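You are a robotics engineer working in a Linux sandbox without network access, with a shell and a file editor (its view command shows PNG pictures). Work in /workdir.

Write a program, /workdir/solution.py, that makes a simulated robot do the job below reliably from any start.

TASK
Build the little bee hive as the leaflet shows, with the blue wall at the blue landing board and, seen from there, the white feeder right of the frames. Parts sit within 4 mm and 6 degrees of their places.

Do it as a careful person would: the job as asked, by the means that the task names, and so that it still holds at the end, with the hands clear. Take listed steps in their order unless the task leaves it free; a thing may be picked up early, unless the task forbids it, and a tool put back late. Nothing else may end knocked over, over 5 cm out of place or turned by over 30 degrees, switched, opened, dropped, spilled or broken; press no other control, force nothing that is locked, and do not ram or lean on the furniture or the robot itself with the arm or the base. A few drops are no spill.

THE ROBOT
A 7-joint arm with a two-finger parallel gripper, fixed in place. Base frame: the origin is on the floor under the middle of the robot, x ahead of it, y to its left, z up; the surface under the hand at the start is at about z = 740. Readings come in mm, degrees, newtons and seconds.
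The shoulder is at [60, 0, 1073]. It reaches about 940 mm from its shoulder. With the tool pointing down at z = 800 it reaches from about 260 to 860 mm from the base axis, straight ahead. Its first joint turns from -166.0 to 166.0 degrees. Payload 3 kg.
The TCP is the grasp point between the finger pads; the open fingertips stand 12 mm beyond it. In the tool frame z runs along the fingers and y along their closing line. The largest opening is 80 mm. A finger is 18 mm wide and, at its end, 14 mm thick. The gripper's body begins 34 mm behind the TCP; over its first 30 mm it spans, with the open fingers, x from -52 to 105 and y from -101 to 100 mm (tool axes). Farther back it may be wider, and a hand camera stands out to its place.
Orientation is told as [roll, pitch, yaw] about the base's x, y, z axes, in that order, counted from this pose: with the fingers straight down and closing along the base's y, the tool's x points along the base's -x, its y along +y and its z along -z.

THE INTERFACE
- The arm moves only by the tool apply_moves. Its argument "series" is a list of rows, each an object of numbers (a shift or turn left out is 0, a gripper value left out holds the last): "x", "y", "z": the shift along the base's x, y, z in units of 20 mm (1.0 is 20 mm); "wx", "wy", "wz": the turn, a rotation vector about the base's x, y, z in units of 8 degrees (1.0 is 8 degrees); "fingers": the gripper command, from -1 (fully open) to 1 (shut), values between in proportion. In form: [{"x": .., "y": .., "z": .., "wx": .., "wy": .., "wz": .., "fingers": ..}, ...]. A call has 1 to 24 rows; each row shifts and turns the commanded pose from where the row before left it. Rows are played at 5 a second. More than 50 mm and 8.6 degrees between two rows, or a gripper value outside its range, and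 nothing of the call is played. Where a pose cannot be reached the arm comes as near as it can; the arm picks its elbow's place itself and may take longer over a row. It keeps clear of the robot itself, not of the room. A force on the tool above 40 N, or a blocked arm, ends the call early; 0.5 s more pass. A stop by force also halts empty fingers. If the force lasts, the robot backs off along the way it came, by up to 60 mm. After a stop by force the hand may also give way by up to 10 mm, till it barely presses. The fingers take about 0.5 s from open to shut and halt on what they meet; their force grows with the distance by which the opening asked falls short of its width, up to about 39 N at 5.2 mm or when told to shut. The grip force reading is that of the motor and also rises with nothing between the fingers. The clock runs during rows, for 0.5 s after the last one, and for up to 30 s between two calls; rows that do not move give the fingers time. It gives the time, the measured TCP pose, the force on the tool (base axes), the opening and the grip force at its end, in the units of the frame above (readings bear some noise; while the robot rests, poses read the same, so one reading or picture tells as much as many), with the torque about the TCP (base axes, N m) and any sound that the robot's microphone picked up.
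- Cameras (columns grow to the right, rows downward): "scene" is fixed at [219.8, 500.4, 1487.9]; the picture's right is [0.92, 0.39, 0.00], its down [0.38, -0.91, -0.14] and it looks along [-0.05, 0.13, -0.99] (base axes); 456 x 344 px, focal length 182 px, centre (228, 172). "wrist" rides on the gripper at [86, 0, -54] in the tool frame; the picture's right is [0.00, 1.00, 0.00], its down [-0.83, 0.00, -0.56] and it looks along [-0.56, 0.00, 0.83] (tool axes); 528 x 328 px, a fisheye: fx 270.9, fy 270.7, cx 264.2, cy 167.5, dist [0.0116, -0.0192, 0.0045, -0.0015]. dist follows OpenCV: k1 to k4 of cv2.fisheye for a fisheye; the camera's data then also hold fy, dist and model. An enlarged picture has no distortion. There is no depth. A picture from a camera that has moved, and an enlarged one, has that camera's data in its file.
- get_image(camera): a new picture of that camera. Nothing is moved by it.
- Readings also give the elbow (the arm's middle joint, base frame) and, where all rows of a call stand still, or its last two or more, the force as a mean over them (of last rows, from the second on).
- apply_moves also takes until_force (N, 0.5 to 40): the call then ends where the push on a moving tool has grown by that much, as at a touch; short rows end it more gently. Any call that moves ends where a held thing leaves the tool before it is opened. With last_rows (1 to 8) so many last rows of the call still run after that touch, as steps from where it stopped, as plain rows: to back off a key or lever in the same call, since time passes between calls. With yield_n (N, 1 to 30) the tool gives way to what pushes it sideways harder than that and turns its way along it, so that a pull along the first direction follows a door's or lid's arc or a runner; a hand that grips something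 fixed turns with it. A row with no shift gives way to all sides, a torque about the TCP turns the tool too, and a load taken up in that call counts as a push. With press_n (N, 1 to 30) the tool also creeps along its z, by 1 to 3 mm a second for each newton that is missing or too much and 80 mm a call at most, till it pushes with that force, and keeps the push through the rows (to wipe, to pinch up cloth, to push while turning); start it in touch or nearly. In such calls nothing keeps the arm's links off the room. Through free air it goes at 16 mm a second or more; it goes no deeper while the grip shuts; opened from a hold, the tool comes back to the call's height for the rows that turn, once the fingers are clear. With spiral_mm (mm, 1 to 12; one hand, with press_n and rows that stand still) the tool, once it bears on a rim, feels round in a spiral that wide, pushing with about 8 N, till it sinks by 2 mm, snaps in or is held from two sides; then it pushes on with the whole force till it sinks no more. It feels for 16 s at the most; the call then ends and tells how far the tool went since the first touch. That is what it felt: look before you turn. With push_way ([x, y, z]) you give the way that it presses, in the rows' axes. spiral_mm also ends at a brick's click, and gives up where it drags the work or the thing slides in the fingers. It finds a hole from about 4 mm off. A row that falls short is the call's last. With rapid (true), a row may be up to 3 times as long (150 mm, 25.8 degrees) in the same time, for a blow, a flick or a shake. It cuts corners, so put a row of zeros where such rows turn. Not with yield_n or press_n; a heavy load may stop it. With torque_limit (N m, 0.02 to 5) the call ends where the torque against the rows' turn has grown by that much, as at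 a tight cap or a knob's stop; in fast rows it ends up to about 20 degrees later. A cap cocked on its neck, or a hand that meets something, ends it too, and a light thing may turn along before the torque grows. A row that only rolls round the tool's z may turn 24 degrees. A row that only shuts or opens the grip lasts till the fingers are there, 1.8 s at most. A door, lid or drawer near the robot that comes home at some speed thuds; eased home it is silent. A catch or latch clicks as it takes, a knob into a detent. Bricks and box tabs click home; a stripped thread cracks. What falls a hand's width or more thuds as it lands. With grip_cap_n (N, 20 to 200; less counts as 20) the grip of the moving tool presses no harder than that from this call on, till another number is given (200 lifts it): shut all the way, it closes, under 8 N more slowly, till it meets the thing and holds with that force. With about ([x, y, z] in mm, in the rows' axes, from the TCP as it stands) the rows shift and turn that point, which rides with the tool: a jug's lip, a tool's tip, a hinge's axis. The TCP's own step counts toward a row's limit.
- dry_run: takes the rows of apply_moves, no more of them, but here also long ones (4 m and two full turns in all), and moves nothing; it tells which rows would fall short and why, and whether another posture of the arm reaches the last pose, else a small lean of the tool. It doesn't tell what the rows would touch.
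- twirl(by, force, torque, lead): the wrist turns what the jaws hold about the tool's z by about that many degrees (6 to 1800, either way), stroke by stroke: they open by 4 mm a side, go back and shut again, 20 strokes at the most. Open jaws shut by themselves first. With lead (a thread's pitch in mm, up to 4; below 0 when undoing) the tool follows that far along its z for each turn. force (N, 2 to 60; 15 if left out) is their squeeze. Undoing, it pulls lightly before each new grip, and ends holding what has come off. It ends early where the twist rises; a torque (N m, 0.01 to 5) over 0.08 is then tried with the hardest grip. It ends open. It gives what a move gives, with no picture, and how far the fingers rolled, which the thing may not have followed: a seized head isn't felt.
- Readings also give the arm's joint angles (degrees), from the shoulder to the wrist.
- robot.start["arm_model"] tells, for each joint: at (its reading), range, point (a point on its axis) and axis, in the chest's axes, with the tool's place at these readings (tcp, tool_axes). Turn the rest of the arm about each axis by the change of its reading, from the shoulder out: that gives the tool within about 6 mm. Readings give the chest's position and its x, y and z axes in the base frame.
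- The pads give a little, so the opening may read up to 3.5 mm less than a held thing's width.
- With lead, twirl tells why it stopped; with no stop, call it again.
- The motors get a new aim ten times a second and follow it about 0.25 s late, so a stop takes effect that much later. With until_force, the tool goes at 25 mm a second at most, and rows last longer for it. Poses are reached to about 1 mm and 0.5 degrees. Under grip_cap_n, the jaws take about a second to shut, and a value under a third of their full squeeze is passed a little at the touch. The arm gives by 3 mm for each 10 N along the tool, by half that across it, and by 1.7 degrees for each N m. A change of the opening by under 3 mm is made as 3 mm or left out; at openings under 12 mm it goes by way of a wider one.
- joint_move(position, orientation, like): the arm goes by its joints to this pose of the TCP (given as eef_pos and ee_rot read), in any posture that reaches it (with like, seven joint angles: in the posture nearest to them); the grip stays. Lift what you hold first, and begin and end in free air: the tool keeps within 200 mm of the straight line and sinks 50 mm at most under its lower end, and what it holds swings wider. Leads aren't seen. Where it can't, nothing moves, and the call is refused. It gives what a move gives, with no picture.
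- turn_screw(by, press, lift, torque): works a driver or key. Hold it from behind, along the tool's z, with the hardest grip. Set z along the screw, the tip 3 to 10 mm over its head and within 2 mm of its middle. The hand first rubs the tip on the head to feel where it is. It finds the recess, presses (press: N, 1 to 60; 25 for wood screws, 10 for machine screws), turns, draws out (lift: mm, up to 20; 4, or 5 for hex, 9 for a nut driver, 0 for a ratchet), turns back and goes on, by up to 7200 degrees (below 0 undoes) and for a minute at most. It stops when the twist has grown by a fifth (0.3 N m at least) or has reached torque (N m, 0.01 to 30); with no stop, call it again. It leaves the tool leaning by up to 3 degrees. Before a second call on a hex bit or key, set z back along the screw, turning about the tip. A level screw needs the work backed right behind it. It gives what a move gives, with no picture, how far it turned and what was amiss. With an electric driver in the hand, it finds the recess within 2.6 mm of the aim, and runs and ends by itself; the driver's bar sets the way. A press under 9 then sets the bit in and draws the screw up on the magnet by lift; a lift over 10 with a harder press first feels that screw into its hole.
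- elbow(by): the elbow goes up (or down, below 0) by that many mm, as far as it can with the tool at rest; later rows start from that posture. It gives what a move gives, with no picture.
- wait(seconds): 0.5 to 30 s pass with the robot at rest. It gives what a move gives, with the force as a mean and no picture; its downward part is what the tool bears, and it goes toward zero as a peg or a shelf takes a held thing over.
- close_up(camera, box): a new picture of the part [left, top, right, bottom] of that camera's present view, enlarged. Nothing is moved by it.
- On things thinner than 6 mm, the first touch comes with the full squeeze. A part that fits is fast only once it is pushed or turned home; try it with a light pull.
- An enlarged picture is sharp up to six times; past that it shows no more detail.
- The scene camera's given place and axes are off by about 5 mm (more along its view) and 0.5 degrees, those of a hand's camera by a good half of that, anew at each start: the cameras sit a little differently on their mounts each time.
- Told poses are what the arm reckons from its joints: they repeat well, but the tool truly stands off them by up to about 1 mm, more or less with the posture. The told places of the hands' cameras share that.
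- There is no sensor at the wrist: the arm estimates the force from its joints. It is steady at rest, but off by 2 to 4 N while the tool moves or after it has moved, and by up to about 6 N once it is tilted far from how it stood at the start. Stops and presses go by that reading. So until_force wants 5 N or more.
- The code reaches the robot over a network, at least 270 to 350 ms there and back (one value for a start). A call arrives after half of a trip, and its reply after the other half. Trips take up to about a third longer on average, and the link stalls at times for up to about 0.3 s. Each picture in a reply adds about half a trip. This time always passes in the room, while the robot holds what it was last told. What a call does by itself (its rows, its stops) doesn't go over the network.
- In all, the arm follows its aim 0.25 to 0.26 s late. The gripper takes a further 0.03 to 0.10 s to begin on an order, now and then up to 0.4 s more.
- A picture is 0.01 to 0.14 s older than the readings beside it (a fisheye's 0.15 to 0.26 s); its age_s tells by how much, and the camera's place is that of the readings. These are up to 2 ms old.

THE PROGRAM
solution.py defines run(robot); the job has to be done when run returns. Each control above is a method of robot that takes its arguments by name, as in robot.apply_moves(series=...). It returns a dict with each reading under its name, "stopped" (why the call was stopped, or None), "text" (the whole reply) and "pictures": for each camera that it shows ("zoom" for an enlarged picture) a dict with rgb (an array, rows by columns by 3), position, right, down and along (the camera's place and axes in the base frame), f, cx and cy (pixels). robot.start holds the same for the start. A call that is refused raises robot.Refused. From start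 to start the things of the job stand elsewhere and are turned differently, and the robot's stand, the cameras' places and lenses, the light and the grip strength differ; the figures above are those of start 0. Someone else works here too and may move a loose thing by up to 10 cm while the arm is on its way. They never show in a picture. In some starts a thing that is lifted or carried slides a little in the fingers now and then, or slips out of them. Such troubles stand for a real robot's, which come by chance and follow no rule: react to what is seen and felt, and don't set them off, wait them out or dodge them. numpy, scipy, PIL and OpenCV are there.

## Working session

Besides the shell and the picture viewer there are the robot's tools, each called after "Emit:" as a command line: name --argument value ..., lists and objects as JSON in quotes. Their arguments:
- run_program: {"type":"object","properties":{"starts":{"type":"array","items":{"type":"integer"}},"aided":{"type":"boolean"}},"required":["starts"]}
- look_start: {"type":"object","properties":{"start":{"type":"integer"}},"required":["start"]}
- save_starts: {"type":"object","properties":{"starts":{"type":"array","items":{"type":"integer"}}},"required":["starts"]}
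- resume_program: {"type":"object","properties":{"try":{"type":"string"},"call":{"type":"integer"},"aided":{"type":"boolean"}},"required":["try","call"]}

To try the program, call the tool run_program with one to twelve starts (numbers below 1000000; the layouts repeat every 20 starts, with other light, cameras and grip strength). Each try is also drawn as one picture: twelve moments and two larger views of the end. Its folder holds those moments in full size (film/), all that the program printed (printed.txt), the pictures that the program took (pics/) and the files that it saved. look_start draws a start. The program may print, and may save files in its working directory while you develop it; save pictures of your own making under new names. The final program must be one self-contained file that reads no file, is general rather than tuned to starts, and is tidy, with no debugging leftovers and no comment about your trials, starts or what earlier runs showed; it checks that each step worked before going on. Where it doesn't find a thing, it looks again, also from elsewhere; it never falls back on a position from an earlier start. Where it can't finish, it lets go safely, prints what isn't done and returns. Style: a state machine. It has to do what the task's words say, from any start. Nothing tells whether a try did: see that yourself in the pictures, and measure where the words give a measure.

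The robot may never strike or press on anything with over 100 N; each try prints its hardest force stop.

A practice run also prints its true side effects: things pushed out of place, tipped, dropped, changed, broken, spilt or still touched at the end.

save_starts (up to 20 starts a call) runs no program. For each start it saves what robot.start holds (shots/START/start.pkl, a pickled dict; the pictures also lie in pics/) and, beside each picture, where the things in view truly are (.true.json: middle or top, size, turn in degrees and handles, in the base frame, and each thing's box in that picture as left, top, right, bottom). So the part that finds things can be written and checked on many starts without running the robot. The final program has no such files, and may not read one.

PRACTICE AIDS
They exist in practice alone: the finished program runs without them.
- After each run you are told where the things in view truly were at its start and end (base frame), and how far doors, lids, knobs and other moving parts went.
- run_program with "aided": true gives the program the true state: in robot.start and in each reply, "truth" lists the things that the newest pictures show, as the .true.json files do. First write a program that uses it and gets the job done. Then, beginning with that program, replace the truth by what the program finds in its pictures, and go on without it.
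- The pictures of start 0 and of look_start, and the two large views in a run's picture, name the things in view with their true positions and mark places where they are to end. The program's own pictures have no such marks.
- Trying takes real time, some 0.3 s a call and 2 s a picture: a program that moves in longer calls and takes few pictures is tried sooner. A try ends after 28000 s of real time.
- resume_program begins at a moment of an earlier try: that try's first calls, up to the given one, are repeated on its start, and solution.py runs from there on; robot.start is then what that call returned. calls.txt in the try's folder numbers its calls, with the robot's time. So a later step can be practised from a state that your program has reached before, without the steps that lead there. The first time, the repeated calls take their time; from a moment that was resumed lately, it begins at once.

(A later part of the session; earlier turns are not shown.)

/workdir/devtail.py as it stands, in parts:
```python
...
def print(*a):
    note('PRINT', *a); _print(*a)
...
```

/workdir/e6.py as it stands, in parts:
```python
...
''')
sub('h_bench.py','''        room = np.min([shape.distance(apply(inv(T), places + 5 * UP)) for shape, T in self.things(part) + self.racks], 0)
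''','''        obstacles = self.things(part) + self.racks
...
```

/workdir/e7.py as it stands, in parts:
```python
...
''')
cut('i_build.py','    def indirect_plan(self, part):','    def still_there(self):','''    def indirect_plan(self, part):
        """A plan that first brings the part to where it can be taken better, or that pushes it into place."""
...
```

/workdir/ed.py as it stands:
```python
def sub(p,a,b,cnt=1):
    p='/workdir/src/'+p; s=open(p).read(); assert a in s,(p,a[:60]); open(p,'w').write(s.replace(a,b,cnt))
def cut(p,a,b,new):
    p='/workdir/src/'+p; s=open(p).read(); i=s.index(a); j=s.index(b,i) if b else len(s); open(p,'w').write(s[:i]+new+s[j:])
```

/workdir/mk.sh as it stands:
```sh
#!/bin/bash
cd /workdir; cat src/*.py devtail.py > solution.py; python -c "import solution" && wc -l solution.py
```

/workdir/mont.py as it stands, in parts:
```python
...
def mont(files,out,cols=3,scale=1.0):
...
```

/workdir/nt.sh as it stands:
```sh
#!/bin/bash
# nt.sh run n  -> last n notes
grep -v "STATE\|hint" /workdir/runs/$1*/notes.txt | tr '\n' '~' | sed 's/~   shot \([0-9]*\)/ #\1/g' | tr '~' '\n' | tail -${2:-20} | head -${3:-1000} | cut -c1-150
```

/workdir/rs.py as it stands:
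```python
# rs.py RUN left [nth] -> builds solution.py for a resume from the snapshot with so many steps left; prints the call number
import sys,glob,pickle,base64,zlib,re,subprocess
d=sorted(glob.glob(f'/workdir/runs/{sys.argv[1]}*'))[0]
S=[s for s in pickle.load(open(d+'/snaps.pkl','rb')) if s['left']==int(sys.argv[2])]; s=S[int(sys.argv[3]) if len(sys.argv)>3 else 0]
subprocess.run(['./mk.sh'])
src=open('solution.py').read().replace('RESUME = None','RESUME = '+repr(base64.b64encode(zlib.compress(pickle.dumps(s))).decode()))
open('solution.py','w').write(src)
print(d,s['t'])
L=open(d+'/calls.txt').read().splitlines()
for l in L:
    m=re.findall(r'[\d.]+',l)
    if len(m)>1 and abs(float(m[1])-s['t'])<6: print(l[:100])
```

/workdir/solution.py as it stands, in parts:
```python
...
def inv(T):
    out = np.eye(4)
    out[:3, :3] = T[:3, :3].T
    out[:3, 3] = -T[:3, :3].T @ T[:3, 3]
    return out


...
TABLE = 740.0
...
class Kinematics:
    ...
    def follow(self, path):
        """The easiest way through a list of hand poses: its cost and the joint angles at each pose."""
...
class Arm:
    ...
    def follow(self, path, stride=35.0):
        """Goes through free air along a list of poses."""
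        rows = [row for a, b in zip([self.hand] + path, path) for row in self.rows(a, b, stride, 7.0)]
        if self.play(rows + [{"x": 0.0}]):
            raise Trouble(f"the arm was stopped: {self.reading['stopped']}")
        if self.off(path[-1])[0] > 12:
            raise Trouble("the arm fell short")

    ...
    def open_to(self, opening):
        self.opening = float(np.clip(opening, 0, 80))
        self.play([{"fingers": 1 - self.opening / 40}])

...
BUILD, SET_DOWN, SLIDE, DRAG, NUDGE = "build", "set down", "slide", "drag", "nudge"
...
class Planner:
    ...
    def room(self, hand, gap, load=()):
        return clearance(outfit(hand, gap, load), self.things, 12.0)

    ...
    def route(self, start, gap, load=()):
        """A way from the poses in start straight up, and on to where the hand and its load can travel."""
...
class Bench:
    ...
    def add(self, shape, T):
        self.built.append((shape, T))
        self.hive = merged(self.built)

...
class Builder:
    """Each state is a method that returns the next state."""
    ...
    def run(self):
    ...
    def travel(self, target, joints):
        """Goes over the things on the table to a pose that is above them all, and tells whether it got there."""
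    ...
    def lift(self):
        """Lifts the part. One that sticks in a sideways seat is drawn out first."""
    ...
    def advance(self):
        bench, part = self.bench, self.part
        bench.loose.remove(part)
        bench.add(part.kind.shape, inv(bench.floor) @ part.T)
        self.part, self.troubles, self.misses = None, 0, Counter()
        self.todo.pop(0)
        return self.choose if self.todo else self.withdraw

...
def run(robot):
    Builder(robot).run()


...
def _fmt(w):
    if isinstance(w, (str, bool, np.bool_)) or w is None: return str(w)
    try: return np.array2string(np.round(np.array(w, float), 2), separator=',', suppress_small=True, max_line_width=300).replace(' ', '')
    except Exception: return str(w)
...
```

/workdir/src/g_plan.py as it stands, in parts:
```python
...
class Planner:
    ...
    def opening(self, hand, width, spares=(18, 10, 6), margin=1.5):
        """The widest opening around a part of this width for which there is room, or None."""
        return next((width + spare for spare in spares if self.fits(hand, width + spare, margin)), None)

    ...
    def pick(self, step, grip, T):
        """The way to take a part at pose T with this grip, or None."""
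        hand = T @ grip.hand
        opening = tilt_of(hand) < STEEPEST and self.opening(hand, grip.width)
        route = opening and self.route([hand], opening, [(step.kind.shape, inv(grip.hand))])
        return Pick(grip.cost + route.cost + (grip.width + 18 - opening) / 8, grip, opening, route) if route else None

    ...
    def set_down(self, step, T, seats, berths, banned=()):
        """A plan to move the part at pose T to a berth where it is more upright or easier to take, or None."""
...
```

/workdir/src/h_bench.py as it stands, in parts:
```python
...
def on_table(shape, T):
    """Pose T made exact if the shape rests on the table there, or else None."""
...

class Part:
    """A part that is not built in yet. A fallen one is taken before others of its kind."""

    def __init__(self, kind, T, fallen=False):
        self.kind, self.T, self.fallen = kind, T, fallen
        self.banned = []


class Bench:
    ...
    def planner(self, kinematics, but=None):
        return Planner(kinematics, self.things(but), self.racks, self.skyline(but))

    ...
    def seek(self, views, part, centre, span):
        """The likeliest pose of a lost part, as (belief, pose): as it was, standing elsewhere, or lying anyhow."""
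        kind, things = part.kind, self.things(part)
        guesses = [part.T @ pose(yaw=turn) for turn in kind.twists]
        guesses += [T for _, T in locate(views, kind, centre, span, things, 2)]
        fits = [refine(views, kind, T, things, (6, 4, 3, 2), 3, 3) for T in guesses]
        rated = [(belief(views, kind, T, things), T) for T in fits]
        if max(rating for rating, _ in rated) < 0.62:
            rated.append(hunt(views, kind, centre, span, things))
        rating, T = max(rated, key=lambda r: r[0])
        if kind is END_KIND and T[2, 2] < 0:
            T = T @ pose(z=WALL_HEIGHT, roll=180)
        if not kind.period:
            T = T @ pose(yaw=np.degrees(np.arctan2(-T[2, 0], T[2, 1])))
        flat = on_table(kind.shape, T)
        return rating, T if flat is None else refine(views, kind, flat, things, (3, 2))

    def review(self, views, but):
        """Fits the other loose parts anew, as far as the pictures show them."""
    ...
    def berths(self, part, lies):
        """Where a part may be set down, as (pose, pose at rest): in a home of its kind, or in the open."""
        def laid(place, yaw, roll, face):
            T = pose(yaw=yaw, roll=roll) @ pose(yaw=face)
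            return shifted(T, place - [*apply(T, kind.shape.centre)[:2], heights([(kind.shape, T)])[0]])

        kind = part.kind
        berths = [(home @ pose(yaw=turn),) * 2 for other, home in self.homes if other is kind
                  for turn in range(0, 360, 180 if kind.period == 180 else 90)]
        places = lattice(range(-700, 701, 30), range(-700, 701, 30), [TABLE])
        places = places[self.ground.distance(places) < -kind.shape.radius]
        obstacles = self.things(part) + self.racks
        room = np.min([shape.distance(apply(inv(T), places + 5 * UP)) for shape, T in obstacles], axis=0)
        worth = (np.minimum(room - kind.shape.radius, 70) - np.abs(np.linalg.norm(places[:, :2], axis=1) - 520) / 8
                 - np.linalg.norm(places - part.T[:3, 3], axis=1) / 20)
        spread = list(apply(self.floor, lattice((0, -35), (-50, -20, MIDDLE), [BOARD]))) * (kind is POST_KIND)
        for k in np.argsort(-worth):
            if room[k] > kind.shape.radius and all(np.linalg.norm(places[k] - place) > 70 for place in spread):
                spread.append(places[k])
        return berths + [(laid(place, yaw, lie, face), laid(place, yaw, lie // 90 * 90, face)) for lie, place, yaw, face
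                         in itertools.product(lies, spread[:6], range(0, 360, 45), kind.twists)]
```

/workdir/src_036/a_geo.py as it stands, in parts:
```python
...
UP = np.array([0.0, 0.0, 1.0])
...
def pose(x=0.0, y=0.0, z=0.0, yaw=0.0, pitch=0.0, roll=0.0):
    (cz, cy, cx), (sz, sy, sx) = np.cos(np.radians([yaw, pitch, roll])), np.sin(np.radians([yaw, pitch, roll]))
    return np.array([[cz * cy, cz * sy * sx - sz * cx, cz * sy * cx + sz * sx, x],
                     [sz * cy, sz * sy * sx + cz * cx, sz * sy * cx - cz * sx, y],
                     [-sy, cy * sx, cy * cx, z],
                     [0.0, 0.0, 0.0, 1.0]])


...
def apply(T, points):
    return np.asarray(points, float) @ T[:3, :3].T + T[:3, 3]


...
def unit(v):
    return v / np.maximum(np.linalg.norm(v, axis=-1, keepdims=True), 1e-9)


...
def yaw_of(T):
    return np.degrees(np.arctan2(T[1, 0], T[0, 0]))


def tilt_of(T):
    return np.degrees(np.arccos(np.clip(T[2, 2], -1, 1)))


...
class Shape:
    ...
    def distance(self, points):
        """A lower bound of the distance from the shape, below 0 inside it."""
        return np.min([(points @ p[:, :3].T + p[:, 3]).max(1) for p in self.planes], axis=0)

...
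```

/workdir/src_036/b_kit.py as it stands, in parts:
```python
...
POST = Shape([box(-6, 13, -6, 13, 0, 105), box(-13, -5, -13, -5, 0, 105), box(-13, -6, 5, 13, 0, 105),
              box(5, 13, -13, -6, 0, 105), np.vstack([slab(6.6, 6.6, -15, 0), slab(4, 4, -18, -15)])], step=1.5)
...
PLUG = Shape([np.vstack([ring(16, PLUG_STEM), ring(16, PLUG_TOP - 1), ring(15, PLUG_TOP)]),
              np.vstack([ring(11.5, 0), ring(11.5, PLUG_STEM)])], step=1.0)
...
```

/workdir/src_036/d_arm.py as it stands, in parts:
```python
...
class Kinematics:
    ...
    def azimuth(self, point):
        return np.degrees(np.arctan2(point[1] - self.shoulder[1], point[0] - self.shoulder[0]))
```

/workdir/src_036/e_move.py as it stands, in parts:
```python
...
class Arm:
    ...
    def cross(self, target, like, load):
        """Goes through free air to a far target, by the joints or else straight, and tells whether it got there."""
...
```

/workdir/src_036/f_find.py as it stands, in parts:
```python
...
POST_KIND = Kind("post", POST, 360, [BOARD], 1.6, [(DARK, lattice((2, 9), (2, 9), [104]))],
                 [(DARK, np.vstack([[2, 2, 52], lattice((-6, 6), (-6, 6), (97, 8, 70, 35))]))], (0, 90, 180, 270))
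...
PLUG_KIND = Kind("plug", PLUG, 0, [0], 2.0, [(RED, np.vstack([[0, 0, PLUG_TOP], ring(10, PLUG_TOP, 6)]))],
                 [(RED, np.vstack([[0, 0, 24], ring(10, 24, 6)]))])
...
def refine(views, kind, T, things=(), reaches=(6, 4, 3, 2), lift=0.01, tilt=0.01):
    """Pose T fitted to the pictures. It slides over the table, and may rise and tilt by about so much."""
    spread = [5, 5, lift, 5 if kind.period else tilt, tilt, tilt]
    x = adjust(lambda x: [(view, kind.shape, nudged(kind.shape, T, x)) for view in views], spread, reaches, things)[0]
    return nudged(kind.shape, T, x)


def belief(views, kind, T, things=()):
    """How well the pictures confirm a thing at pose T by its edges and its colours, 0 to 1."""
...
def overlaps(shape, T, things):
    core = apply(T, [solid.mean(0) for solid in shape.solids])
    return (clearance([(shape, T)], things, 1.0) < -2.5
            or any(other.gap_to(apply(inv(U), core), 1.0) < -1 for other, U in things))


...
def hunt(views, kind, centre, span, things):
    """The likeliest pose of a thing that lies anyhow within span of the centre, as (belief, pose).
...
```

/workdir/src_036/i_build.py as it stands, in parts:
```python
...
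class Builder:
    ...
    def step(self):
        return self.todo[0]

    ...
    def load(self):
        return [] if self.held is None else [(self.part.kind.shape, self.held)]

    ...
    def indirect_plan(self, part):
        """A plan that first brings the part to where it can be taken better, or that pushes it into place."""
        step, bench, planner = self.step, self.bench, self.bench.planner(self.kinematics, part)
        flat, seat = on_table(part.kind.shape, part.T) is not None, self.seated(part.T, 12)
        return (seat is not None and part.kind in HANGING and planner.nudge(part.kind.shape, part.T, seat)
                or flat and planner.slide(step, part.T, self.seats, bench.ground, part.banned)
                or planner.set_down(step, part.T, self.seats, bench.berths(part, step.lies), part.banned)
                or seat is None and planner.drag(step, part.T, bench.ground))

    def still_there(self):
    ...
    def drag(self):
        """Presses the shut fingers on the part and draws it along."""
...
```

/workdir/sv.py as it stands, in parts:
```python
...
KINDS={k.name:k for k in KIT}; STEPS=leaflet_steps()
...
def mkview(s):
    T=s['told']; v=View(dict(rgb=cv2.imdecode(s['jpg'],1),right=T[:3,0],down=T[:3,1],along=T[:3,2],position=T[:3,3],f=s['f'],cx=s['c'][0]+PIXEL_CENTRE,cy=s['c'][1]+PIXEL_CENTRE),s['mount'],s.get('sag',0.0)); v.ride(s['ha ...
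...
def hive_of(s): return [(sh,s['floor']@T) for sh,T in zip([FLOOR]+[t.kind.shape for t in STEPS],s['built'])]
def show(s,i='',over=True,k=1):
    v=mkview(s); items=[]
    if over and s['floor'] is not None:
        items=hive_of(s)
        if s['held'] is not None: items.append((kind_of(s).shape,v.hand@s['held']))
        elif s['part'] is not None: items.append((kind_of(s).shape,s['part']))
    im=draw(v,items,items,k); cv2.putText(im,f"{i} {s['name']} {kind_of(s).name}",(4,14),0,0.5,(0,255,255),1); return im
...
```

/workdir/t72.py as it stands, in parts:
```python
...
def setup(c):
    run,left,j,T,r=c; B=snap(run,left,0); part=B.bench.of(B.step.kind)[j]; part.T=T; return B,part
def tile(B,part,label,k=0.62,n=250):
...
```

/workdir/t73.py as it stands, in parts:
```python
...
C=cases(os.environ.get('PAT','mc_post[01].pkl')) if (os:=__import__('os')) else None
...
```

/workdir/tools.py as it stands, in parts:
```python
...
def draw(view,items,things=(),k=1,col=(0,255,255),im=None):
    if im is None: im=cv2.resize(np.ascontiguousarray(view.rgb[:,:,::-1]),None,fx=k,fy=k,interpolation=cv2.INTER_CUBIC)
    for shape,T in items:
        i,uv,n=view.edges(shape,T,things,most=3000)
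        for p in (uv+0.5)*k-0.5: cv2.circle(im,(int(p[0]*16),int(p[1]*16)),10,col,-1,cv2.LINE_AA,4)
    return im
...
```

```bash
cd /workdir && sed -n 1,48p src/f_find.py; sed -n 72,215p src/f_find.py
```

```text
# ---------------------------------------------------------------- finding the parts

# Ranges of hue, saturation and brightness.
CEDAR = (10, 38, 0.28, 0.9, 0.25, 1.0)
BLUE = (198, 250, 0.14, 1.0, 0.15, 1.0)
DARK = (0, 38, 0.2, 0.9, 0.05, 0.66)
PINE = (30, 68, 0.06, 0.58, 0.5, 1.0)
COMB = (24, 52, 0.5, 1.0, 0.12, 1.0)
WHITE = (-30, 330, 0.0, 0.27, 0.55, 1.0)
YELLOW = (39, 66, 0.33, 1.0, 0.4, 1.0)
RED = (-18, 14, 0.27, 1.0, 0.25, 1.0)
GREEN = (78, 140, 0.22, 1.0, 0.15, 1.0)


class Kind:
    """A kind of thing: its shape, its period about z, the heights it stands at and the step of a search for it.

    Spots are points that show their colour from above when it stands, those of its body do so however it lies.
    Twists are turns about z after which it looks much the same.
    """

    def __init__(self, name, shape, period, levels, step, spots, body=None, twists=(0,)):
        self.name, self.shape, self.period, self.step, self.twists = name, shape, period, step, twists
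        self.spots, self.body = spots, body or spots
        self.rests = [pose(z=TABLE + level) for level in levels]

    def outline(self, T):
        """The indices of the edge points that border on upward faces at pose T: lengthwise ones, and the others."""
        shape, up = self.shape, T[2, :3]
        i = np.flatnonzero(shape.sharp & (np.maximum(shape.n1 @ up, shape.n2 @ up) > 0.45))
        i = i[~shape.hides(5000 * up, shape.points[i])]
        along = np.abs(shape.tangents[i])
        lengthwise = along[:, along.sum(0).argmax()] > 0.7
        return i[lengthwise], i[~lengthwise]

    def colours(self, view, T, shifts):
        """For pose T under each of the shifts, how many spots are in view and how many show their colour."""
        seen, right = np.zeros((2, len(shifts)))
        for colour, points in self.spots:
            uv = view.project(apply(T, points)[:, None] + shifts)
            seen += view.inside(uv).mean(0) / len(self.spots)
            right += view.coloured(colour, uv).mean(0) / len(self.spots)
        return seen, right


TEETH = lattice((-18, -86, -54, 18, 54, 86), [0], [103])
KIT = {ROOF_KIND: 1, CROWN_KIND: 1, BLUE_KIND: 1, BACK_KIND: 1, END_KIND: 2, FEEDER_KIND: 1, FRAME_KIND: 4,
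       POST_KIND: 4, BLOCK_KIND: 1, PLUG_KIND: 1}


def candidates(view, kind, rest, centre, span, keep):
    """Poses of a thing resting within span of the centre, as its colours and its outline suggest them."""
    colour, points = kind.spots[0]
    anchor = apply(rest, points[0])
    ticks = np.arange(-span, span + kind.step, kind.step)
    places = lattice(centre[0] + ticks, centre[1] + ticks, [0])
    uv = view.project(places + anchor[2] * UP)
    scale = view.f / (view.eye[2] - anchor[2])
    blur = float(np.clip(round(kind.step * scale * 0.5), 1, 6))
    border = np.ones((int(24 * scale),) * 2, np.uint8)
    edged = cv2.dilate((view.slope(1.0)[..., ::2].sum(2) > 0.015).astype(np.uint8), border)
    places = places[view.coloured(colour, uv) & view.pick(edged, uv)]
    rest = shifted(rest, -anchor * [1, 1, 0])
    i = np.concatenate([part[np.linspace(0, len(part) - 1, n).astype(int)]
                        for part, n in zip(kind.outline(rest), (45, 25))])
    reach = np.linalg.norm(apply(rest, kind.shape.corners)[:, :2], axis=1).max()
    count = int(np.radians(kind.period) * reach / kind.step / 2.2 / 4 + 1) * 4
    found = []
    for yaw in np.arange(count if kind.period else 1) * kind.period / count:
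        T = pose(yaw=yaw) @ rest
        seen, right = kind.colours(view, T, places)
        shifts = places[(seen > 0.5) & (right > 0.84 * seen)][:30000]
        for chosen, most in ((i[::7], 400), (i, 12 * keep)):
            if len(shifts):
                edge = apply(T, kind.shape.points[chosen]) + shifts[:, None]
                uv = view.project(edge)
                along = unit(view.project(edge + kind.shape.tangents[chosen] @ T[:3, :3].T) - uv)
                contrast = view.contrast(uv, along[..., ::-1] * [1, -1], blur)
                visible = view.inside(uv)
                score = np.sum(np.sqrt(np.minimum(contrast, 0.3)) * visible, 1) / (visible.sum(1) + len(chosen) / 10)
                order = np.argsort(-score)[:most]
                shifts, score = shifts[order], score[order]
        found += [(score[k], shifted(T, shift)) for k, shift in enumerate(shifts)]
    best = []
    for _, T in sorted(found, key=lambda f: -f[0])[:400 * keep]:
        if len(best) < keep and not any(alike(kind, T, U, 3 * kind.step + 4) for U in best):
            best.append(T)
    return best


def alike(kind, A, B, within):
    """Whether two poses of a kind are the same but for its symmetry."""
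    D = inv(A) @ B
    turn = wrap(yaw_of(D), kind.period) if kind.period else 0.0
    return (np.linalg.norm(apply(D, kind.shape.centre) - kind.shape.centre) < within and tilt_of(D) < 30
            and np.radians(abs(turn)) * kind.shape.radius < 2 * within)


def slid(T, x):
    """Pose T, shifted over the table by x[0], x[1] and turned about its own origin by x[2]."""
    return pose(*(T[:3, 3] + [x[0], x[1], 0]), x[2]) @ pose(*-T[:3, 3]) @ T


def nudged(shape, T, x):
    """Pose T, shifted by x[:3] and turned by x[3:] about the shape's middle, in base axes."""
    centre = apply(T, shape.centre)
    return pose(*(centre + x[:3]), *x[3:]) @ pose(*-centre) @ T


def refine(views, kind, T, things=(), reaches=(6, 4, 3, 2), lift=0.01, tilt=0.01):
    """Pose T fitted to the pictures. It slides over the table, and may rise and tilt by about so much."""
    spread = [5, 5, lift, 5 if kind.period else tilt, tilt, tilt]
    x = adjust(lambda x: [(view, kind.shape, nudged(kind.shape, T, x)) for view in views], spread, reaches, things)[0]
    return nudged(kind.shape, T, x)


def belief(views, kind, T, things=()):
    """How well the pictures confirm a thing at pose T by its edges and its colours, 0 to 1."""
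    def colours(groups):
        seen, right = np.zeros((2, len(groups)))
        for view, (k, (colour, points)) in itertools.product(views, enumerate(groups)):
            points = apply(T, points)
            uv = view.project(points[view.unhidden(points, things)])
            seen[k] += view.inside(uv).sum()
            right[k] += view.coloured(colour, uv).sum()
        return np.mean((right + 0.5) / (seen + 1))

    return support(views, kind.shape, T, things) * max(colours(kind.spots), colours(kind.body))


def overlaps(shape, T, things):
    core = apply(T, [solid.mean(0) for solid in shape.solids])
    return (clearance([(shape, T)], things, 1.0) < -2.5
            or any(other.gap_to(apply(inv(U), core), 1.0) < -1 for other, U in things))


def locate(views, kind, centre, span, things=(), count=1):
    """Up to count things of a kind within span of the centre, as (belief, pose), the likeliest first."""
    tried, rated = [], []
    for view, rest in itertools.product(views, kind.rests):
        for T in candidates(view, kind, rest, centre, span, count + 2):
            if not any(alike(kind, T, U, 2 * kind.step) for U in tried) and not overlaps(kind.shape, T, things):
                U = refine(views, kind, refine([view], kind, T, things, (6, 3)), things, (4, 3, 2))
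                tried += [T, U]
                rated.append((belief(views, kind, U, things), U))
    found = []
    for rating, T in sorted(rated, key=lambda r: -r[0]):
        if len(found) < count and not overlaps(kind.shape, T, [*things, *((kind.shape, U) for _, U in found)]):
            found.append((rating, T))
    return found


def calibrate(views, floor):
    """From pictures of the floor board: the camera's true place on its mount, the arm's sag, the board's pose."""
    def layout(x):
        for view in views:
            view.remount(pose(*x[3:9]), x[9])
        return [(view, FLOOR, slid(floor, x)) for view in views]

    x = adjust(layout, [8, 8, 2, 4, 4, 8, 0.5, 0.5, 0.5, 0.6], (14, 10, 7, 5, 3, 2, 2))[0]
    return pose(*x[3:9]), x[9], slid(floor, x)


def fit_in_hand(view, shape, held, down, search=True):
    """A held thing's pose in the hand's frame, and the share of its edges that were found.

    It may have slid from the pose `held` along down, and swung between the pads. In the search for
    that, the less likely a pose is, the better it has to fit.
    """
    def fit(T):
        x, share, _ = adjust(lambda x: [(view, shape, pose(*x) @ T)], [2, 0.7, 2, 0.3, 1.0, 0.3], (6, 4, 3, 2, 2))
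        return pose(*x) @ T, share

    def best_of(slides, turns, across, keep):
        poses = [shifted(pose(pitch=turn * min(60 / shape.radius, 2)) @ held, slide * down)
                 for slide in slides for turn in turns]
        shifts = lattice(np.arange(-2, 2.1, 0.8), np.arange(-across, across + 0.1, 0.8), np.arange(-1.6, 1.7, 0.8))
        starts = sweep([view], shape, poses, shifts @ [down, np.cross(down, [0, 1, 0]), [0, 1, 0]], 0.6, keep=keep)
        return max(map(fit, starts), key=lambda f: f[1], default=(held, 0))

    down = unit(down * [1, 0, 1])
    best, share = max(fit(held), best_of([0], [0], 1.6, 3), key=lambda f: f[1])
    depths = np.arange(0, 25, 4.8)
    for slides, turns, across, margin in ((depths, [0], 1.6, 0.04), (depths, range(-10, 11), 6.4, 0.15)):
        if search and share + margin < 0.95:
            T, found = best_of(slides, turns, across, 6)
            if found > share + margin:
                best, share = T, found
    return best, share
```

```bash
cd /workdir && python - <<'EOF'
from ed import *
sub('h_bench.py','''        if not kind.period:
            T = T @ pose(yaw=np.degrees(np.arctan2(-T[2, 0], T[2, 1])))
        flat = on_table(kind.shape, T)
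        return rating, T if flat is None else refine(views, kind, flat, things, (3, 2))
''','''        flat = on_table(kind.shape, T)
        T = T if flat is None else refine(views, kind, flat, things, (3, 2))
        return rating, T if kind.period else trued(T)
''')
sub('h_bench.py','''class Part:''','''def trued(T):
    """A round part's pose with its y axis up or, if the part stands on end, across the arm's reach."""
    x, y, _ = (UP + 0.03 * unit(np.cross(UP, T[:3, 3]))) @ T[:3, :3]
    return T @ pose(yaw=np.degrees(np.arctan2(-x, y)))


class Part:''')
sub('h_bench.py','places[self.ground.distance(places) < -kind.shape.radius]','places[self.ground.distance(places) < -kind.shape.radius / 3]')
EOF
sed -i 's/part=B.bench.of(B.step.kind)\[j\]; part.T=T;/part=B.bench.of(B.step.kind)[j]; part.T=T if part.kind.period else trued(T);/' t72.py
PAT=mc_block.pkl OMP_NUM_THREADS=1 timeout 280 python t73.py | cut -c1-170; PAT=mc_plug.pkl OMP_NUM_THREADS=1 timeout 280 python t73.py | cut -c1-170
```

```text
20 bad 2 145s [1, 2]
1 drag:t8 drag:t8 NONE 5s
2 drag:t8 NONE 2s
57 bad 15 98s [5, 8, 11, 14, 17, 19, 20, 26, 33, 38, 41, 43, 44, 47, 56]
5 NONE 2s
8 drag:t8 NONE 1s
11 drag:t26 NONE 1s
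14 drag:t8 NONE 1s
17 NONE 1s
19 NONE 2s
20 NONE 1s
26 NONE 1s
33 NONE 10s
38 NONE 1s
41 NONE 1s
43 NONE 1s
44 NONE 1s
47 NONE 1s
56 NONE 1s
```

```bash
cd /workdir && cat > t77.py <<'EOF'
import os; os.environ['PAT']='mc_plug.pkl'
from t73 import *
for i in (8,17,44):
    B,part=setup(C[i]); p=part.T[:3,3]; P=B.bench.planner(B.kinematics,part); step=B.step
    print(i,p.round(),B.kinematics.azimuth(p).round(),yaw_of(part.T).round(),tilt_of(part.T).round())
    for g in step.handles:
        if tilt_of(part.T@g.hand)<66: print('   ',round(tilt_of(part.T@g.hand)),g.width,P.opening(part.T@g.hand,g.width),bool(P.pick(step,g,part.T)))
    print(sorted({tuple(map(int,apply(g,PLUG.centre)[:2])) for g,_ in B.bench.berths(part,step.lies)}))
EOF
python t77.py
```

```text
8 [489. 347. 770.] 39.0 -145.0 180.0
    45 23 None False
    45 23 41 True
    45 23 None False
    45 23 None False
    30 23 None False
    30 23 None False
    30 23 41 True
    30 23 None False
[(80, 590), (170, 470), (504, 318), (560, 320), (560, 410), (650, 320), (650, 410)]
17 [ 242. -456.  770.] -68.0 118.0 180.0
    45 23 None False
    45 23 41 True
    45 23 None False
    45 23 None False
    30 23 None False
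    30 23 41 True
    30 23 41 True
    30 23 None False
[(260, -640), (288, -412), (290, -520), (290, -430), (290, -340), (350, -670), (530, -160)]
44 [ 281. -384.  770.] -60.0 126.0 180.0
    45 23 None False
    45 23 41 True
    45 23 None False
    45 23 None False
    30 23 None False
    30 23 41 True
    30 23 41 True
    30 23 None False
[(260, -700), (290, -610), (290, -430), (294, -401), (350, -700), (380, -610), (530, -130)]
```

```bash
cd /workdir && python - <<'EOF'
from ed import *
sub('h_bench.py','''        flat = on_table(kind.shape, T)
        T = T if flat is None else refine(views, kind, flat, things, (3, 2))
        return rating, T if kind.period else trued(T)
''','''        if not kind.period:
            T = T @ pose(yaw=np.degrees(np.arctan2(-T[2, 0], T[2, 1])))
        flat = on_table(kind.shape, T)
        return rating, T if flat is None else refine(views, kind, flat, things, (3, 2))
''')
cut('h_bench.py','def trued(T):','class Part:','')
sub('i_build.py','''                or planner.set_down(step, part.T, self.seats, bench.berths(part, step.lies), part.banned)
                or seat is None and planner.drag(step, part.T, bench.ground))
''','''                or self.set_down_plan(part, planner)
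                or seat is None and planner.drag(step, part.T, bench.ground))

    def set_down_plan(self, part, planner):
        """A plan to set the part down elsewhere. The round plug, on its head, may be taken as turned any way."""
        berths = self.bench.berths(part, self.step.lies)
        for turn in [45] * 8 if part.kind is PLUG_KIND and tilt_of(part.T) > 150 else [0]:
            part.T = part.T @ pose(yaw=turn)
            plan = planner.set_down(self.step, part.T, self.seats, berths, part.banned)
            if plan:
                return plan
        return None
''')
EOF
sed -i 's/part.T=T if part.kind.period else trued(T);/part.T=T;/' t72.py
PAT=mc_plug.pkl OMP_NUM_THREADS=1 timeout 500 python t73.py | cut -c1-170; python -c "
import pickle
for i,s,_ in pickle.load(open('mc_last.pkl','rb'))[:12]: print(i,s)"
```

```text
57 bad 2 114s [19, 33]
19 NONE 2s
33 NONE 10s
0 build:t0 1s
1 set down:t46 build:t0 1s
2 set down:t45 set down:t33 build:t0 3s
3 build:t0 3s
4 drag:t8 set down:t17 build:t0 3s
5 set down:t30 set down:t33 build:t0 3s
6 build:t0 0s
7 set down:t16 set down:t33 build:t0 4s
8 set down:t45 set down:t33 build:t0 2s
9 build:t0 3s
10 set down:t46 build:t0 1s
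11 set down:t30 set down:t33 build:t0 3s
```

```bash
cd /workdir && cat > x_topple.py <<'EOF'


def experiment(B):
    rng = np.random.default_rng(SEED); arm = B.arm; done = set(); lift = B.lift
    def topple():
        n = len(B.todo)
        if n in done or B.plan.purpose != BUILD: return lift()
        done.add(n); lift(); part = B.part; P = B.bench.planner(B.kinematics, part); home = B.origin
        for k in range(400):
            a = rng.uniform(0, 360); xy = home[:2, 3] + rng.normal(0, 45, 2)
            T = pose(*xy, TABLE + 50 + k / 5, a) @ pose(pitch=27) @ pose(yaw=yaw_of(home) - a); hand = T @ inv(B.held)
            if P.room(hand, 44, B.load) >= 6 and (r := P.route([hand], 44, B.load)) and r.cost < 4: break
        B.travel(r.path[-1], r.joints); arm.follow(r.path[-2::-1], 25.0); arm.open_to(44); arm.robot.wait(seconds=1.0)
        B.held = None; part.T = T; arm.follow(r.path[1:], 25.0); print("toppled", n, _fmt(xy))
        return B.search
    B.lift = topple; advance = B.advance
    def stop():
        s = advance(); print("built", len(B.todo), f"t{arm.reading['t']:.0f}")
        return s if len(B.todo) > 13 else B.withdraw
    B.advance = stop
    Builder.run(B)
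EOF
cat > xs.sh <<'EOF'
#!/bin/bash
python rs.py $1 $2; echo "SEED = $4" >> solution.py; cat $3 >> solution.py; python -c "import solution"
EOF
chmod +x xs.sh; ./xs.sh 038_start212 17 x_topple.py 1
```

```text
2174 solution.py
/workdir/runs/038_start212 147.8
52 144.5 s joint_move
53 144.8 s close_up
54 147.8 s joint_move
55 148.2 s close_up
56 152.8 s joint_move
57 153.1 s dry_run
```

Emit:
resume_program --try "038_start212" --call 54

```text
start 212: the program ran to its end; ended at 1289 s after 452 calls; force stops 0; side effects: none; picture: runs/039_start212/film.png
truly, at the start (base frame, mm): hive floor board middle [327.0, 606.0, 752.0], turned 0.0 degrees; corner post middle [210.0, 743.0, 807.0], turned 0.0 degrees; corner post middle [270.0, 743.0, 807.0], turned 90.0 degrees; corner post middle [330.0, 743.0, 807.0], turned 0.0 degrees; corner post middle [390.0, 743.0, 807.0], turned 90.0 degrees; end wall middle [20.0, 434.0, 798.0], turned 0.0 degrees; end wall middle [20.0, 480.0, 798.0], turned 0.0 degrees; notched wall middle [20.0, 526.0, 798.0], turned 0.0 degrees; entrance wall middle [20.0, 572.0, 798.0], turned 0.0 degrees; comb frame middle [-84.0, 703.0, 796.0], turned 0.0 degrees; comb frame middle [-37.0, 703.0, 796.0], turned 0.0 degrees; comb frame middle [10.0, 703.0, 796.0], turned 0.0 degrees; comb frame middle [57.0, 703.0, 796.0], turned 0.0 degrees; syrup feeder middle [104.0, 703.0, 798.0], turned 0.0 degrees; entrance block middle [331.0, 450.0, 752.0], turned 2.0 degrees; crown board middle [598.0, 470.0, 751.0], turned 4.0 degrees
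truly, at the end (base frame, mm): hive floor board middle [327.0, 605.0, 752.0], turned 0.0 degrees; corner post middle [227.0, 687.0, 807.0], turned 90.0 degrees; corner post middle [427.0, 686.0, 807.0], turned 0.0 degrees; corner post middle [201.0, 712.0, 774.0], turned 90.0 degrees; corner post middle [426.0, 554.0, 807.0], turned -90.0 degrees; end wall middle [20.0, 434.0, 798.0], turned 0.0 degrees; end wall middle [20.0, 480.0, 798.0], turned 0.0 degrees; notched wall middle [20.0, 526.0, 798.0], turned 0.0 degrees; entrance wall middle [20.0, 572.0, 798.0], turned 0.0 degrees; comb frame middle [-84.0, 703.0, 796.0], turned 0.0 degrees; comb frame middle [-37.0, 703.0, 796.0], turned 0.0 degrees; comb frame middle [10.0, 703.0, 796.0], turned 0.0 degrees; comb frame middle [57.0, 703.0, 796.0], turned 0.0 degrees; syrup feeder middle [104.0, 703.0, 798.0], turned 0.0 degrees; entrance block middle [331.0, 450.0, 752.0], turned 2.0 degrees; crown board middle [598.0, 470.0, 751.0], turned 4.0 degrees
toppled 17 [211.82,729.32]
built 16 t328
post: the arm was stopped: stopped in row 4: the held thing left the tool; the commanded pose is now the measured one
post: the arm was stopped: stopped in row 4: the held thing left the tool; the commanded pose is now the measured one
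built 15 t473
toppled 15 [256.39,751.17]
built 14 t599
post: there is no way to move it
post: there is no way to move it
post: there is no way to move it
post: there is no way to move it
post: there is no way to move it
post: there is no way to move it
toppled 14 [212.28,722.02]
post: it is not to be seen
Not done: post, notched wall, end wall, end wall, blue wall, entrance block, frame, frame, frame, frame, feeder, crown board, plug, roof
t=1288 cpu=343 shots=123
```

```bash
cd /workdir && grep -E " (plan|seek|PRINT|dropped|banned|examined)" runs/039_start212/notes.txt | cut -c1-140
```

```text
148 plan post build 0.01 0. [0.,0.,92.] 0. 0.
180 PRINT toppled 17. [211.82,729.32]
197 seek 0.91 [203.83,726.66,781.69] -73.48 40.66
197 plan post drag 0.22 0.25 [18.54,29.89,68.4] 34.43 0.
259 seek 0.9 [217.55,716.66,772.36] -111.97 45.34
259 plan post build 1.67 0.03 [0.,0.,92.] 15. 0.
328 PRINT built 16. t328
328 plan post build 0.03 0.05 [0.,0.,92.] 0. 0.
350 PRINT post: the arm was stopped: stopped in row 4: the held thing left the tool; the commanded pose is now the measured one
350 dropped from [271.46,743.3,873.69] rest [270.61,743.55,764.]
369 seek 0.82 [270.84,743.49,763.85] 89.93 0.27
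369 plan post build 0.03 0.05 [0.,0.,92.] 0. 0.
398 PRINT post: the arm was stopped: stopped in row 4: the held thing left the tool; the commanded pose is now the measured one
398 dropped from [271.97,743.48,856.2] rest [271.13,743.46,763.85]
416 seek 0.82 [270.83,744.23,763.56] 91.04 0.26
416 plan post build 0.03 0.05 [0.,0.,92.] 0. 0.
473 PRINT built 15. t473
473 plan post build 0.41 0. [0.,0.,92.] 0. 0.
510 PRINT toppled 15. [256.39,751.17]
529 seek 0.76 [260.29,750.13,776.58] -85.91 90.13
529 plan post build 0.86 0.01 [0.,0.,92.] 15. 0.
599 PRINT built 14. t599
599 PRINT post: there is no way to move it
622 seek 0.72 [260.15,750.18,776.15] -99.17 90.27
622 PRINT post: there is no way to move it
653 seek 0.73 [260.26,750.23,776.64] -101.43 90.34
653 PRINT post: there is no way to move it
685 seek 0.73 [260.31,750.21,776.78] -116.86 90.51
685 PRINT post: there is no way to move it
718 seek 0.73 [260.34,750.26,776.74] -102.47 90.22
718 PRINT post: there is no way to move it
754 seek 0.74 [260.22,750.09,776.54] -69.08 89.85
754 PRINT post: there is no way to move it
785 seek 0.74 [260.26,750.27,776.86] -114.9 90.37
785 plan post set down 7.21 0.24 [2.9,-0.,7.22] 105. 0.
858 seek 0.81 [327.46,598.73,776.37] -85.84 90.26
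858 plan post set down 6.06 1.66 [5.03,0.,91.27] 57. 0.
935 seek 0.89 [211.11,744.13,763.22] 179.63 0.31
935 plan post build 0.01 0.01 [0.,0.,92.] 0. 0.
974 PRINT toppled 14. [212.28,722.02]
991 seek 0.38 [230.16,751.21,767.04] 152.12 86.73
1025 seek 0.45 [235.88,758.41,759.05] 172.8 80.81
1063 seek 0.27 [-23.63,598.66,764.86] -93.08 1.69
1098 seek 0.33 [145.48,218.95,737.34] -0.02 90.12
1137 seek 0.16 [879.95,354.21,749.67] -90.04 90.42
1174 seek 0.32 [221.94,752.56,767.28] 121.71 58.18
1207 seek 0.35 [207.36,711.9,844.68] -41.22 149.08
1250 seek 0.37 [-173.13,187.85,752.5] 62.03 3.77
1288 seek 0.15 [908.77,219.33,773.6] -152.05 91.4
1288 PRINT post: it is not to be seen
1288 PRINT Not done: post, notched wall, end wall, end wall, blue wall, entrance block, frame, frame, frame, frame, feeder, crown board, plu
```

View /workdir/runs/039_start212/film.png

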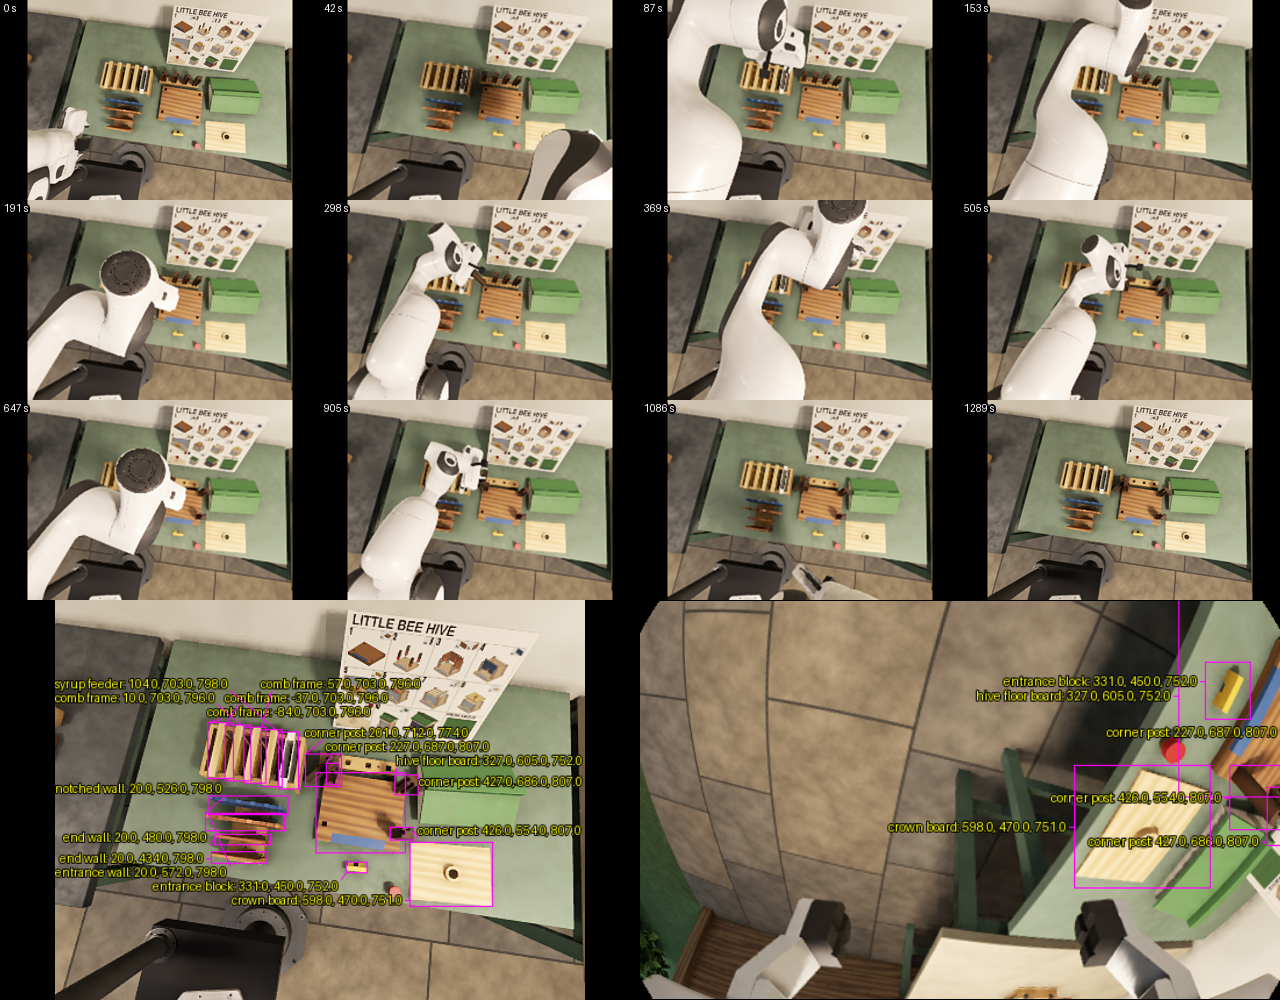

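```bash
cd /workdir && ./nt.sh 039 16 6; python - <<'EOF'
from sv import *
S=load('039'); n=len(S); i0=n-36
mont([show(S[i],i,False) for i in range(i0,i0+8)],'pics/m.png',4,0.7)
EOF
sed -n 215,322p src/f_find.py
```

```text
1207 seek 0.35 [207.36,711.9,844.68] -41.22 149.08 #115
1230 refused it found no way there; nothing moved [-185.9,405.4,1042.79] [75.4,1.2,46.1,119.,-0.8,80.,0.7] [-256.95,340.41,1038.54] [0.,4.,56.21] [132
1230 refused it found no way there; nothing moved [-185.9,405.4,1042.79] [75.4,1.2,46.1,119.,-0.8,80.,0.7] [-256.95,340.41,1038.54] [0.,4.,56.21] [75.
1236 leg [47.1,4.9,92.91,117.42,-29.72,90.65,62.53]
1236 refused it found no way there; nothing moved [-256.6,340.7,1038.59] [32.4,44.8,108.,133.3,-40.8,69.6,107.7] [-221.08,371.49,1078.74] [-35.72,-6.3
1236 leg [70.4,-10.12,59.66,124.67,-21.81,76.82,17.36]


# ---------------------------------------------------------------- finding a part however it lies

class Cloud:
    """For each cell of a box over the table, how likely the pictures make it that a colour is there."""
    CELL = 5.0

    def __init__(self, views, colour, centre, span, things):
        self.corner = np.r_[centre[:2] - span, TABLE - self.CELL / 2]
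        self.size = (np.array([2 * span, 2 * span, 260]) / self.CELL).astype(int)
        places = self.corner + self.CELL * np.indices(self.size).reshape(3, -1).T
        shown = np.array([view.coloured(colour, view.project(places)) for view in views])
        cells = np.flatnonzero((shown.sum(0) >= 2) & (places[:, 2] > TABLE))
        for shape, T in things:
            cells = cells[shape.distance(apply(inv(T), places[cells])) > 0]
        points = places[cells]
        seen = np.array([view.inside(view.project(points)) & view.unhidden(points, things) for view in views])
        votes = np.sum(seen & shown[:, cells], axis=0)
        self.likely = np.zeros(len(places))
        self.likely[cells] = ((votes + 0.5) / (seen.sum(0) + 1)) ** 2
        self.places = places[self.likely > 0.55]

    def at(self, points):
        cell = np.clip(((points - self.corner) / self.CELL + 0.5).astype(int), 0, self.size - 1)
        return self.likely[np.ravel_multi_index(np.moveaxis(cell, -1, 0), self.size)]


def edge_scores(views, shape, i, R, t, blur):
    """The mean contrast along the shape's edge points i, for each of many poses (R, t)."""
    total, count = np.zeros((2, len(R)))
    points, tangents = (np.einsum("nij,mj->nmi", R, v[i]) for v in (shape.points, shape.tangents))
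    points += t[:, None]
    for view in views:
        eye = np.einsum("nji,nj->ni", R, view.eye - t)
        facing = [eye @ n[i].T > np.sum(n[i] * shape.points[i], axis=1) for n in (shape.n1, shape.n2)]
        uv = view.project(points)
        along = unit(view.project(points + tangents) - uv)
        contrast = view.contrast(uv, along[..., ::-1] * [1, -1], round(blur * view.scale(t.mean(0)) + 0.5))
        visible = (facing[0] | facing[1]) & view.inside(uv)
        total += np.sum(np.sqrt(np.minimum(contrast, 0.3)) * visible, axis=1)
        count += visible.sum(1)
    return total / (count + len(i) / 4)


def hunt(views, kind, centre, span, things):
    """The likeliest pose of a thing that lies anyhow within span of the centre, as (belief, pose).

    Random poses are sifted by colour, then climb by their edges, and the best are fitted.
    """
    shape, random = kind.shape, np.random.default_rng(0)
    clouds = [(Cloud(views, colour, centre, span, things), points) for colour, points in kind.body]
    anchors, anchor = clouds[0][0].places, kind.body[0][1][0]
    if not len(anchors):
        return 0.0, None

    def colours(R, t):
        return np.mean([cloud.at(np.einsum("nij,mj->nmi", R, points) + t[:, None]).mean(1)
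                        for cloud, points in clouds], axis=0)

    def scores(R, t, blur):
        sunk = np.maximum(TABLE - 3 - (R[:, 2] @ shape.corners.T).min(1) - t[:, 2], 0)
        return edge_scores(views, shape, edge, R, t, blur) * np.sqrt(colours(R, t)) * np.exp(-sunk / 20)

    def best(values, count, R, t):
        order = np.argsort(-values)[:count]
        return R[order], t[order]

    sharp = np.flatnonzero(shape.sharp)
    edge = random.choice(sharp[shape.outermost(shape.points[sharp])], 48, replace=False)
    square = Rotation.create_group("O").as_matrix()
    found = []
    for batch in range(24):
        R = (spin(UP, random.uniform(0, 90, 60000)) @ random.choice(square, 60000) if batch % 3 == 0
             else Rotation.random(60000, random).as_matrix())
        t = random.choice(anchors, len(R)) - R @ anchor
        R, t = best(colours(R, t), 2500, R, t)
        found.append(best(scores(R, t, 4.0), 14, R, t))
    R, t = map(np.concatenate, zip(*found))
    for size in (5.0, 4.0, 3.0, 3.0, 2.0, 2.0, 1.3, 1.0):
        jitter = random.normal(0, size, (len(R), 40, 6)) * random.random((len(R), 40, 1))
        jitter[:, 0] = 0
        turns = Rotation.from_rotvec(jitter[..., 3:].reshape(-1, 3) * 1.5 / shape.radius).as_matrix()
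        middles = (t + R @ shape.centre)[:, None] + jitter[..., :3]
        R = turns @ np.repeat(R, 40, axis=0)
        t = middles.reshape(-1, 3) - R @ shape.centre
        values = scores(R, t, 0.7 * size).reshape(-1, 40)
        chosen = values.argmax(1) + 40 * np.arange(len(values))
        R, t = best(values.max(1), int(0.85 * len(values)), R[chosen], t[chosen])

    def fit(T):
        T = refine(views, kind, T, things, (6, 4, 3, 2), 5, 5)
        return belief(views, kind, T, things) * (not overlaps(shape, T, things)), T

    poses = []
    for T in (np.vstack([np.c_[r, p], [0, 0, 0, 1]]) for r, p in zip(R, t)):
        if len(poses) < 10 and all(separation(shape, T, U) > 12 for U in poses):
            poses.append(T)
    fits = sorted(map(fit, poses), key=lambda f: -f[0])
    return max(fits + [fit(T @ flip) for _, T in fits[:2] for flip in flips(kind)], key=lambda f: f[0])


def flips(kind):
    """The turns of a kind that leave its bulk about where it is."""
    points = np.vstack([points for _, points in kind.body])
    middle, extent = (points.min(0) + points.max(0)) / 2, np.ptp(kind.shape.corners, axis=0)
    turns = [R for R in Rotation.create_group("O").as_matrix() if np.abs(np.abs(R @ extent) - extent).max() < 15]
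    return [np.vstack([np.c_[R, middle - R @ middle], [0, 0, 0, 1]]) for R in turns]
```

View /workdir/pics/m.png

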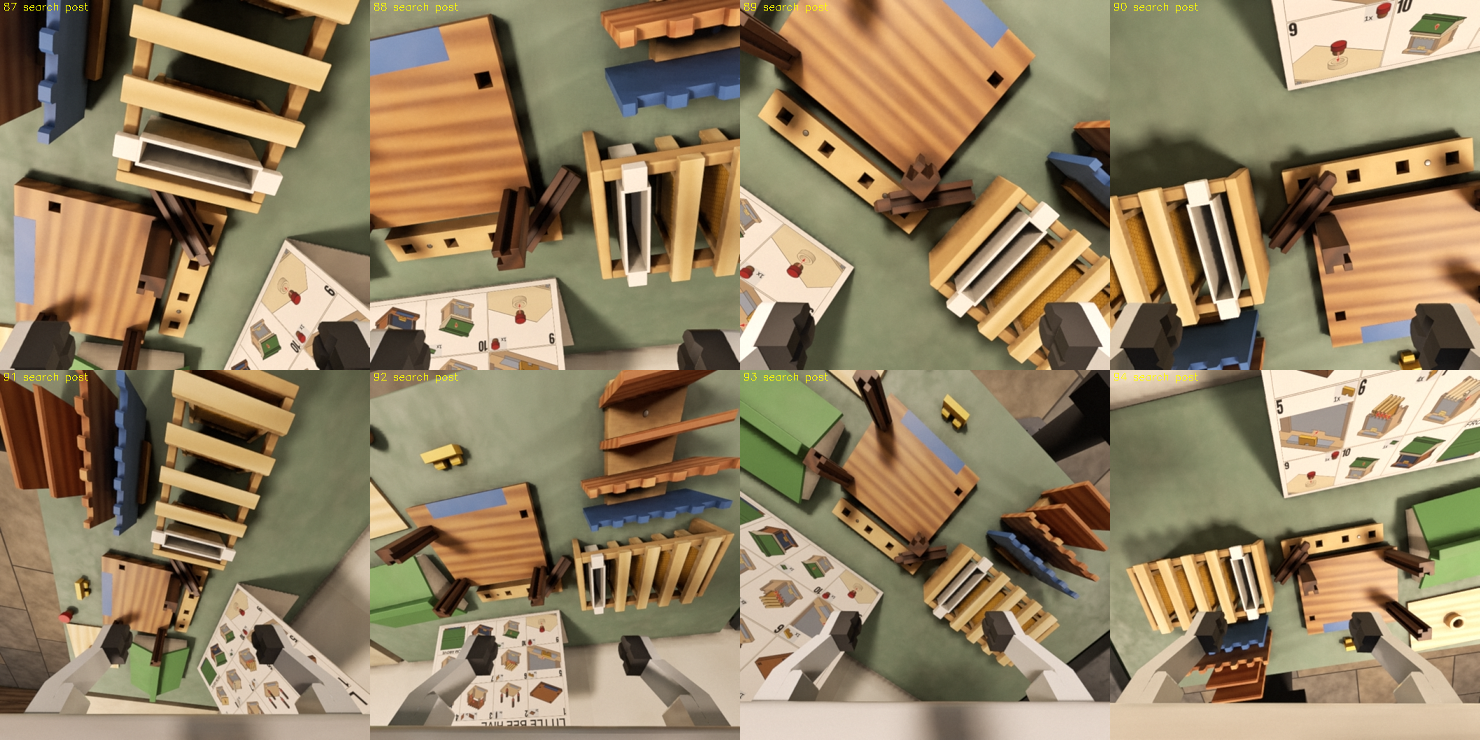

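```bash
cd /workdir && cat > t78.py <<'EOF'
from sv import *
import time
S=load('039'); views=[mkview(S[i]) for i in range(87,91)]; s=S[87]
things=hive_of(s)+[(KINDS[n].shape,T) for n,T in s['loose'] if n!='post']
t=time.time(); r,T=hunt(views,POST_KIND,np.array([212,722,790.]),210,things); print(r,apply(T,POST.centre),T[:3,:3].round(2),time.time()-t)
out=[]
for a in range(0,360,15):
    for dz in (-5,0,5):
        U=refine(views,POST_KIND,T@pose(z=dz,yaw=a),things,(6,4,3,2),5,5); out.append((belief(views,POST_KIND,U,things),a,dz,overlaps(POST,U,things),U))
out.sort(key=lambda o:-o[0])
for o in out[:6]: print(round(o[0],2),o[1:4],apply(o[4],POST.centre),o[4][2,:3].round(2))
U=out[0][4]
mont([draw(v,[(POST,X)],things,2)[150:750,150:950] for X in (T,U) for v in views],'pics/m.png',4,0.5)
EOF
python t78.py
```

```text
0.3089201182519285 [204.38 719.08 766.92] [[ 0.74  0.35 -0.58]
 [-0.6  -0.05 -0.8 ]
 [-0.31  0.94  0.17]] 12.173446655273438
0.39 (0, 5, False) [201.4  714.82 767.68] [-0.3   0.95  0.11]
0.38 (195, 5, False) [201.28 715.6  764.11] [ 0.21 -0.96  0.17]
0.38 (270, 5, False) [201.37 714.84 768.37] [-0.95 -0.3   0.1 ]
0.38 (15, 5, False) [201.61 715.64 766.33] [-0.22  0.97  0.14]
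0.37 (0, 0, False) [204.42 718.45 767.96] [-0.3   0.95  0.08]
0.37 (105, 5, False) [201.78 715.91 766.11] [0.97 0.23 0.13]
```

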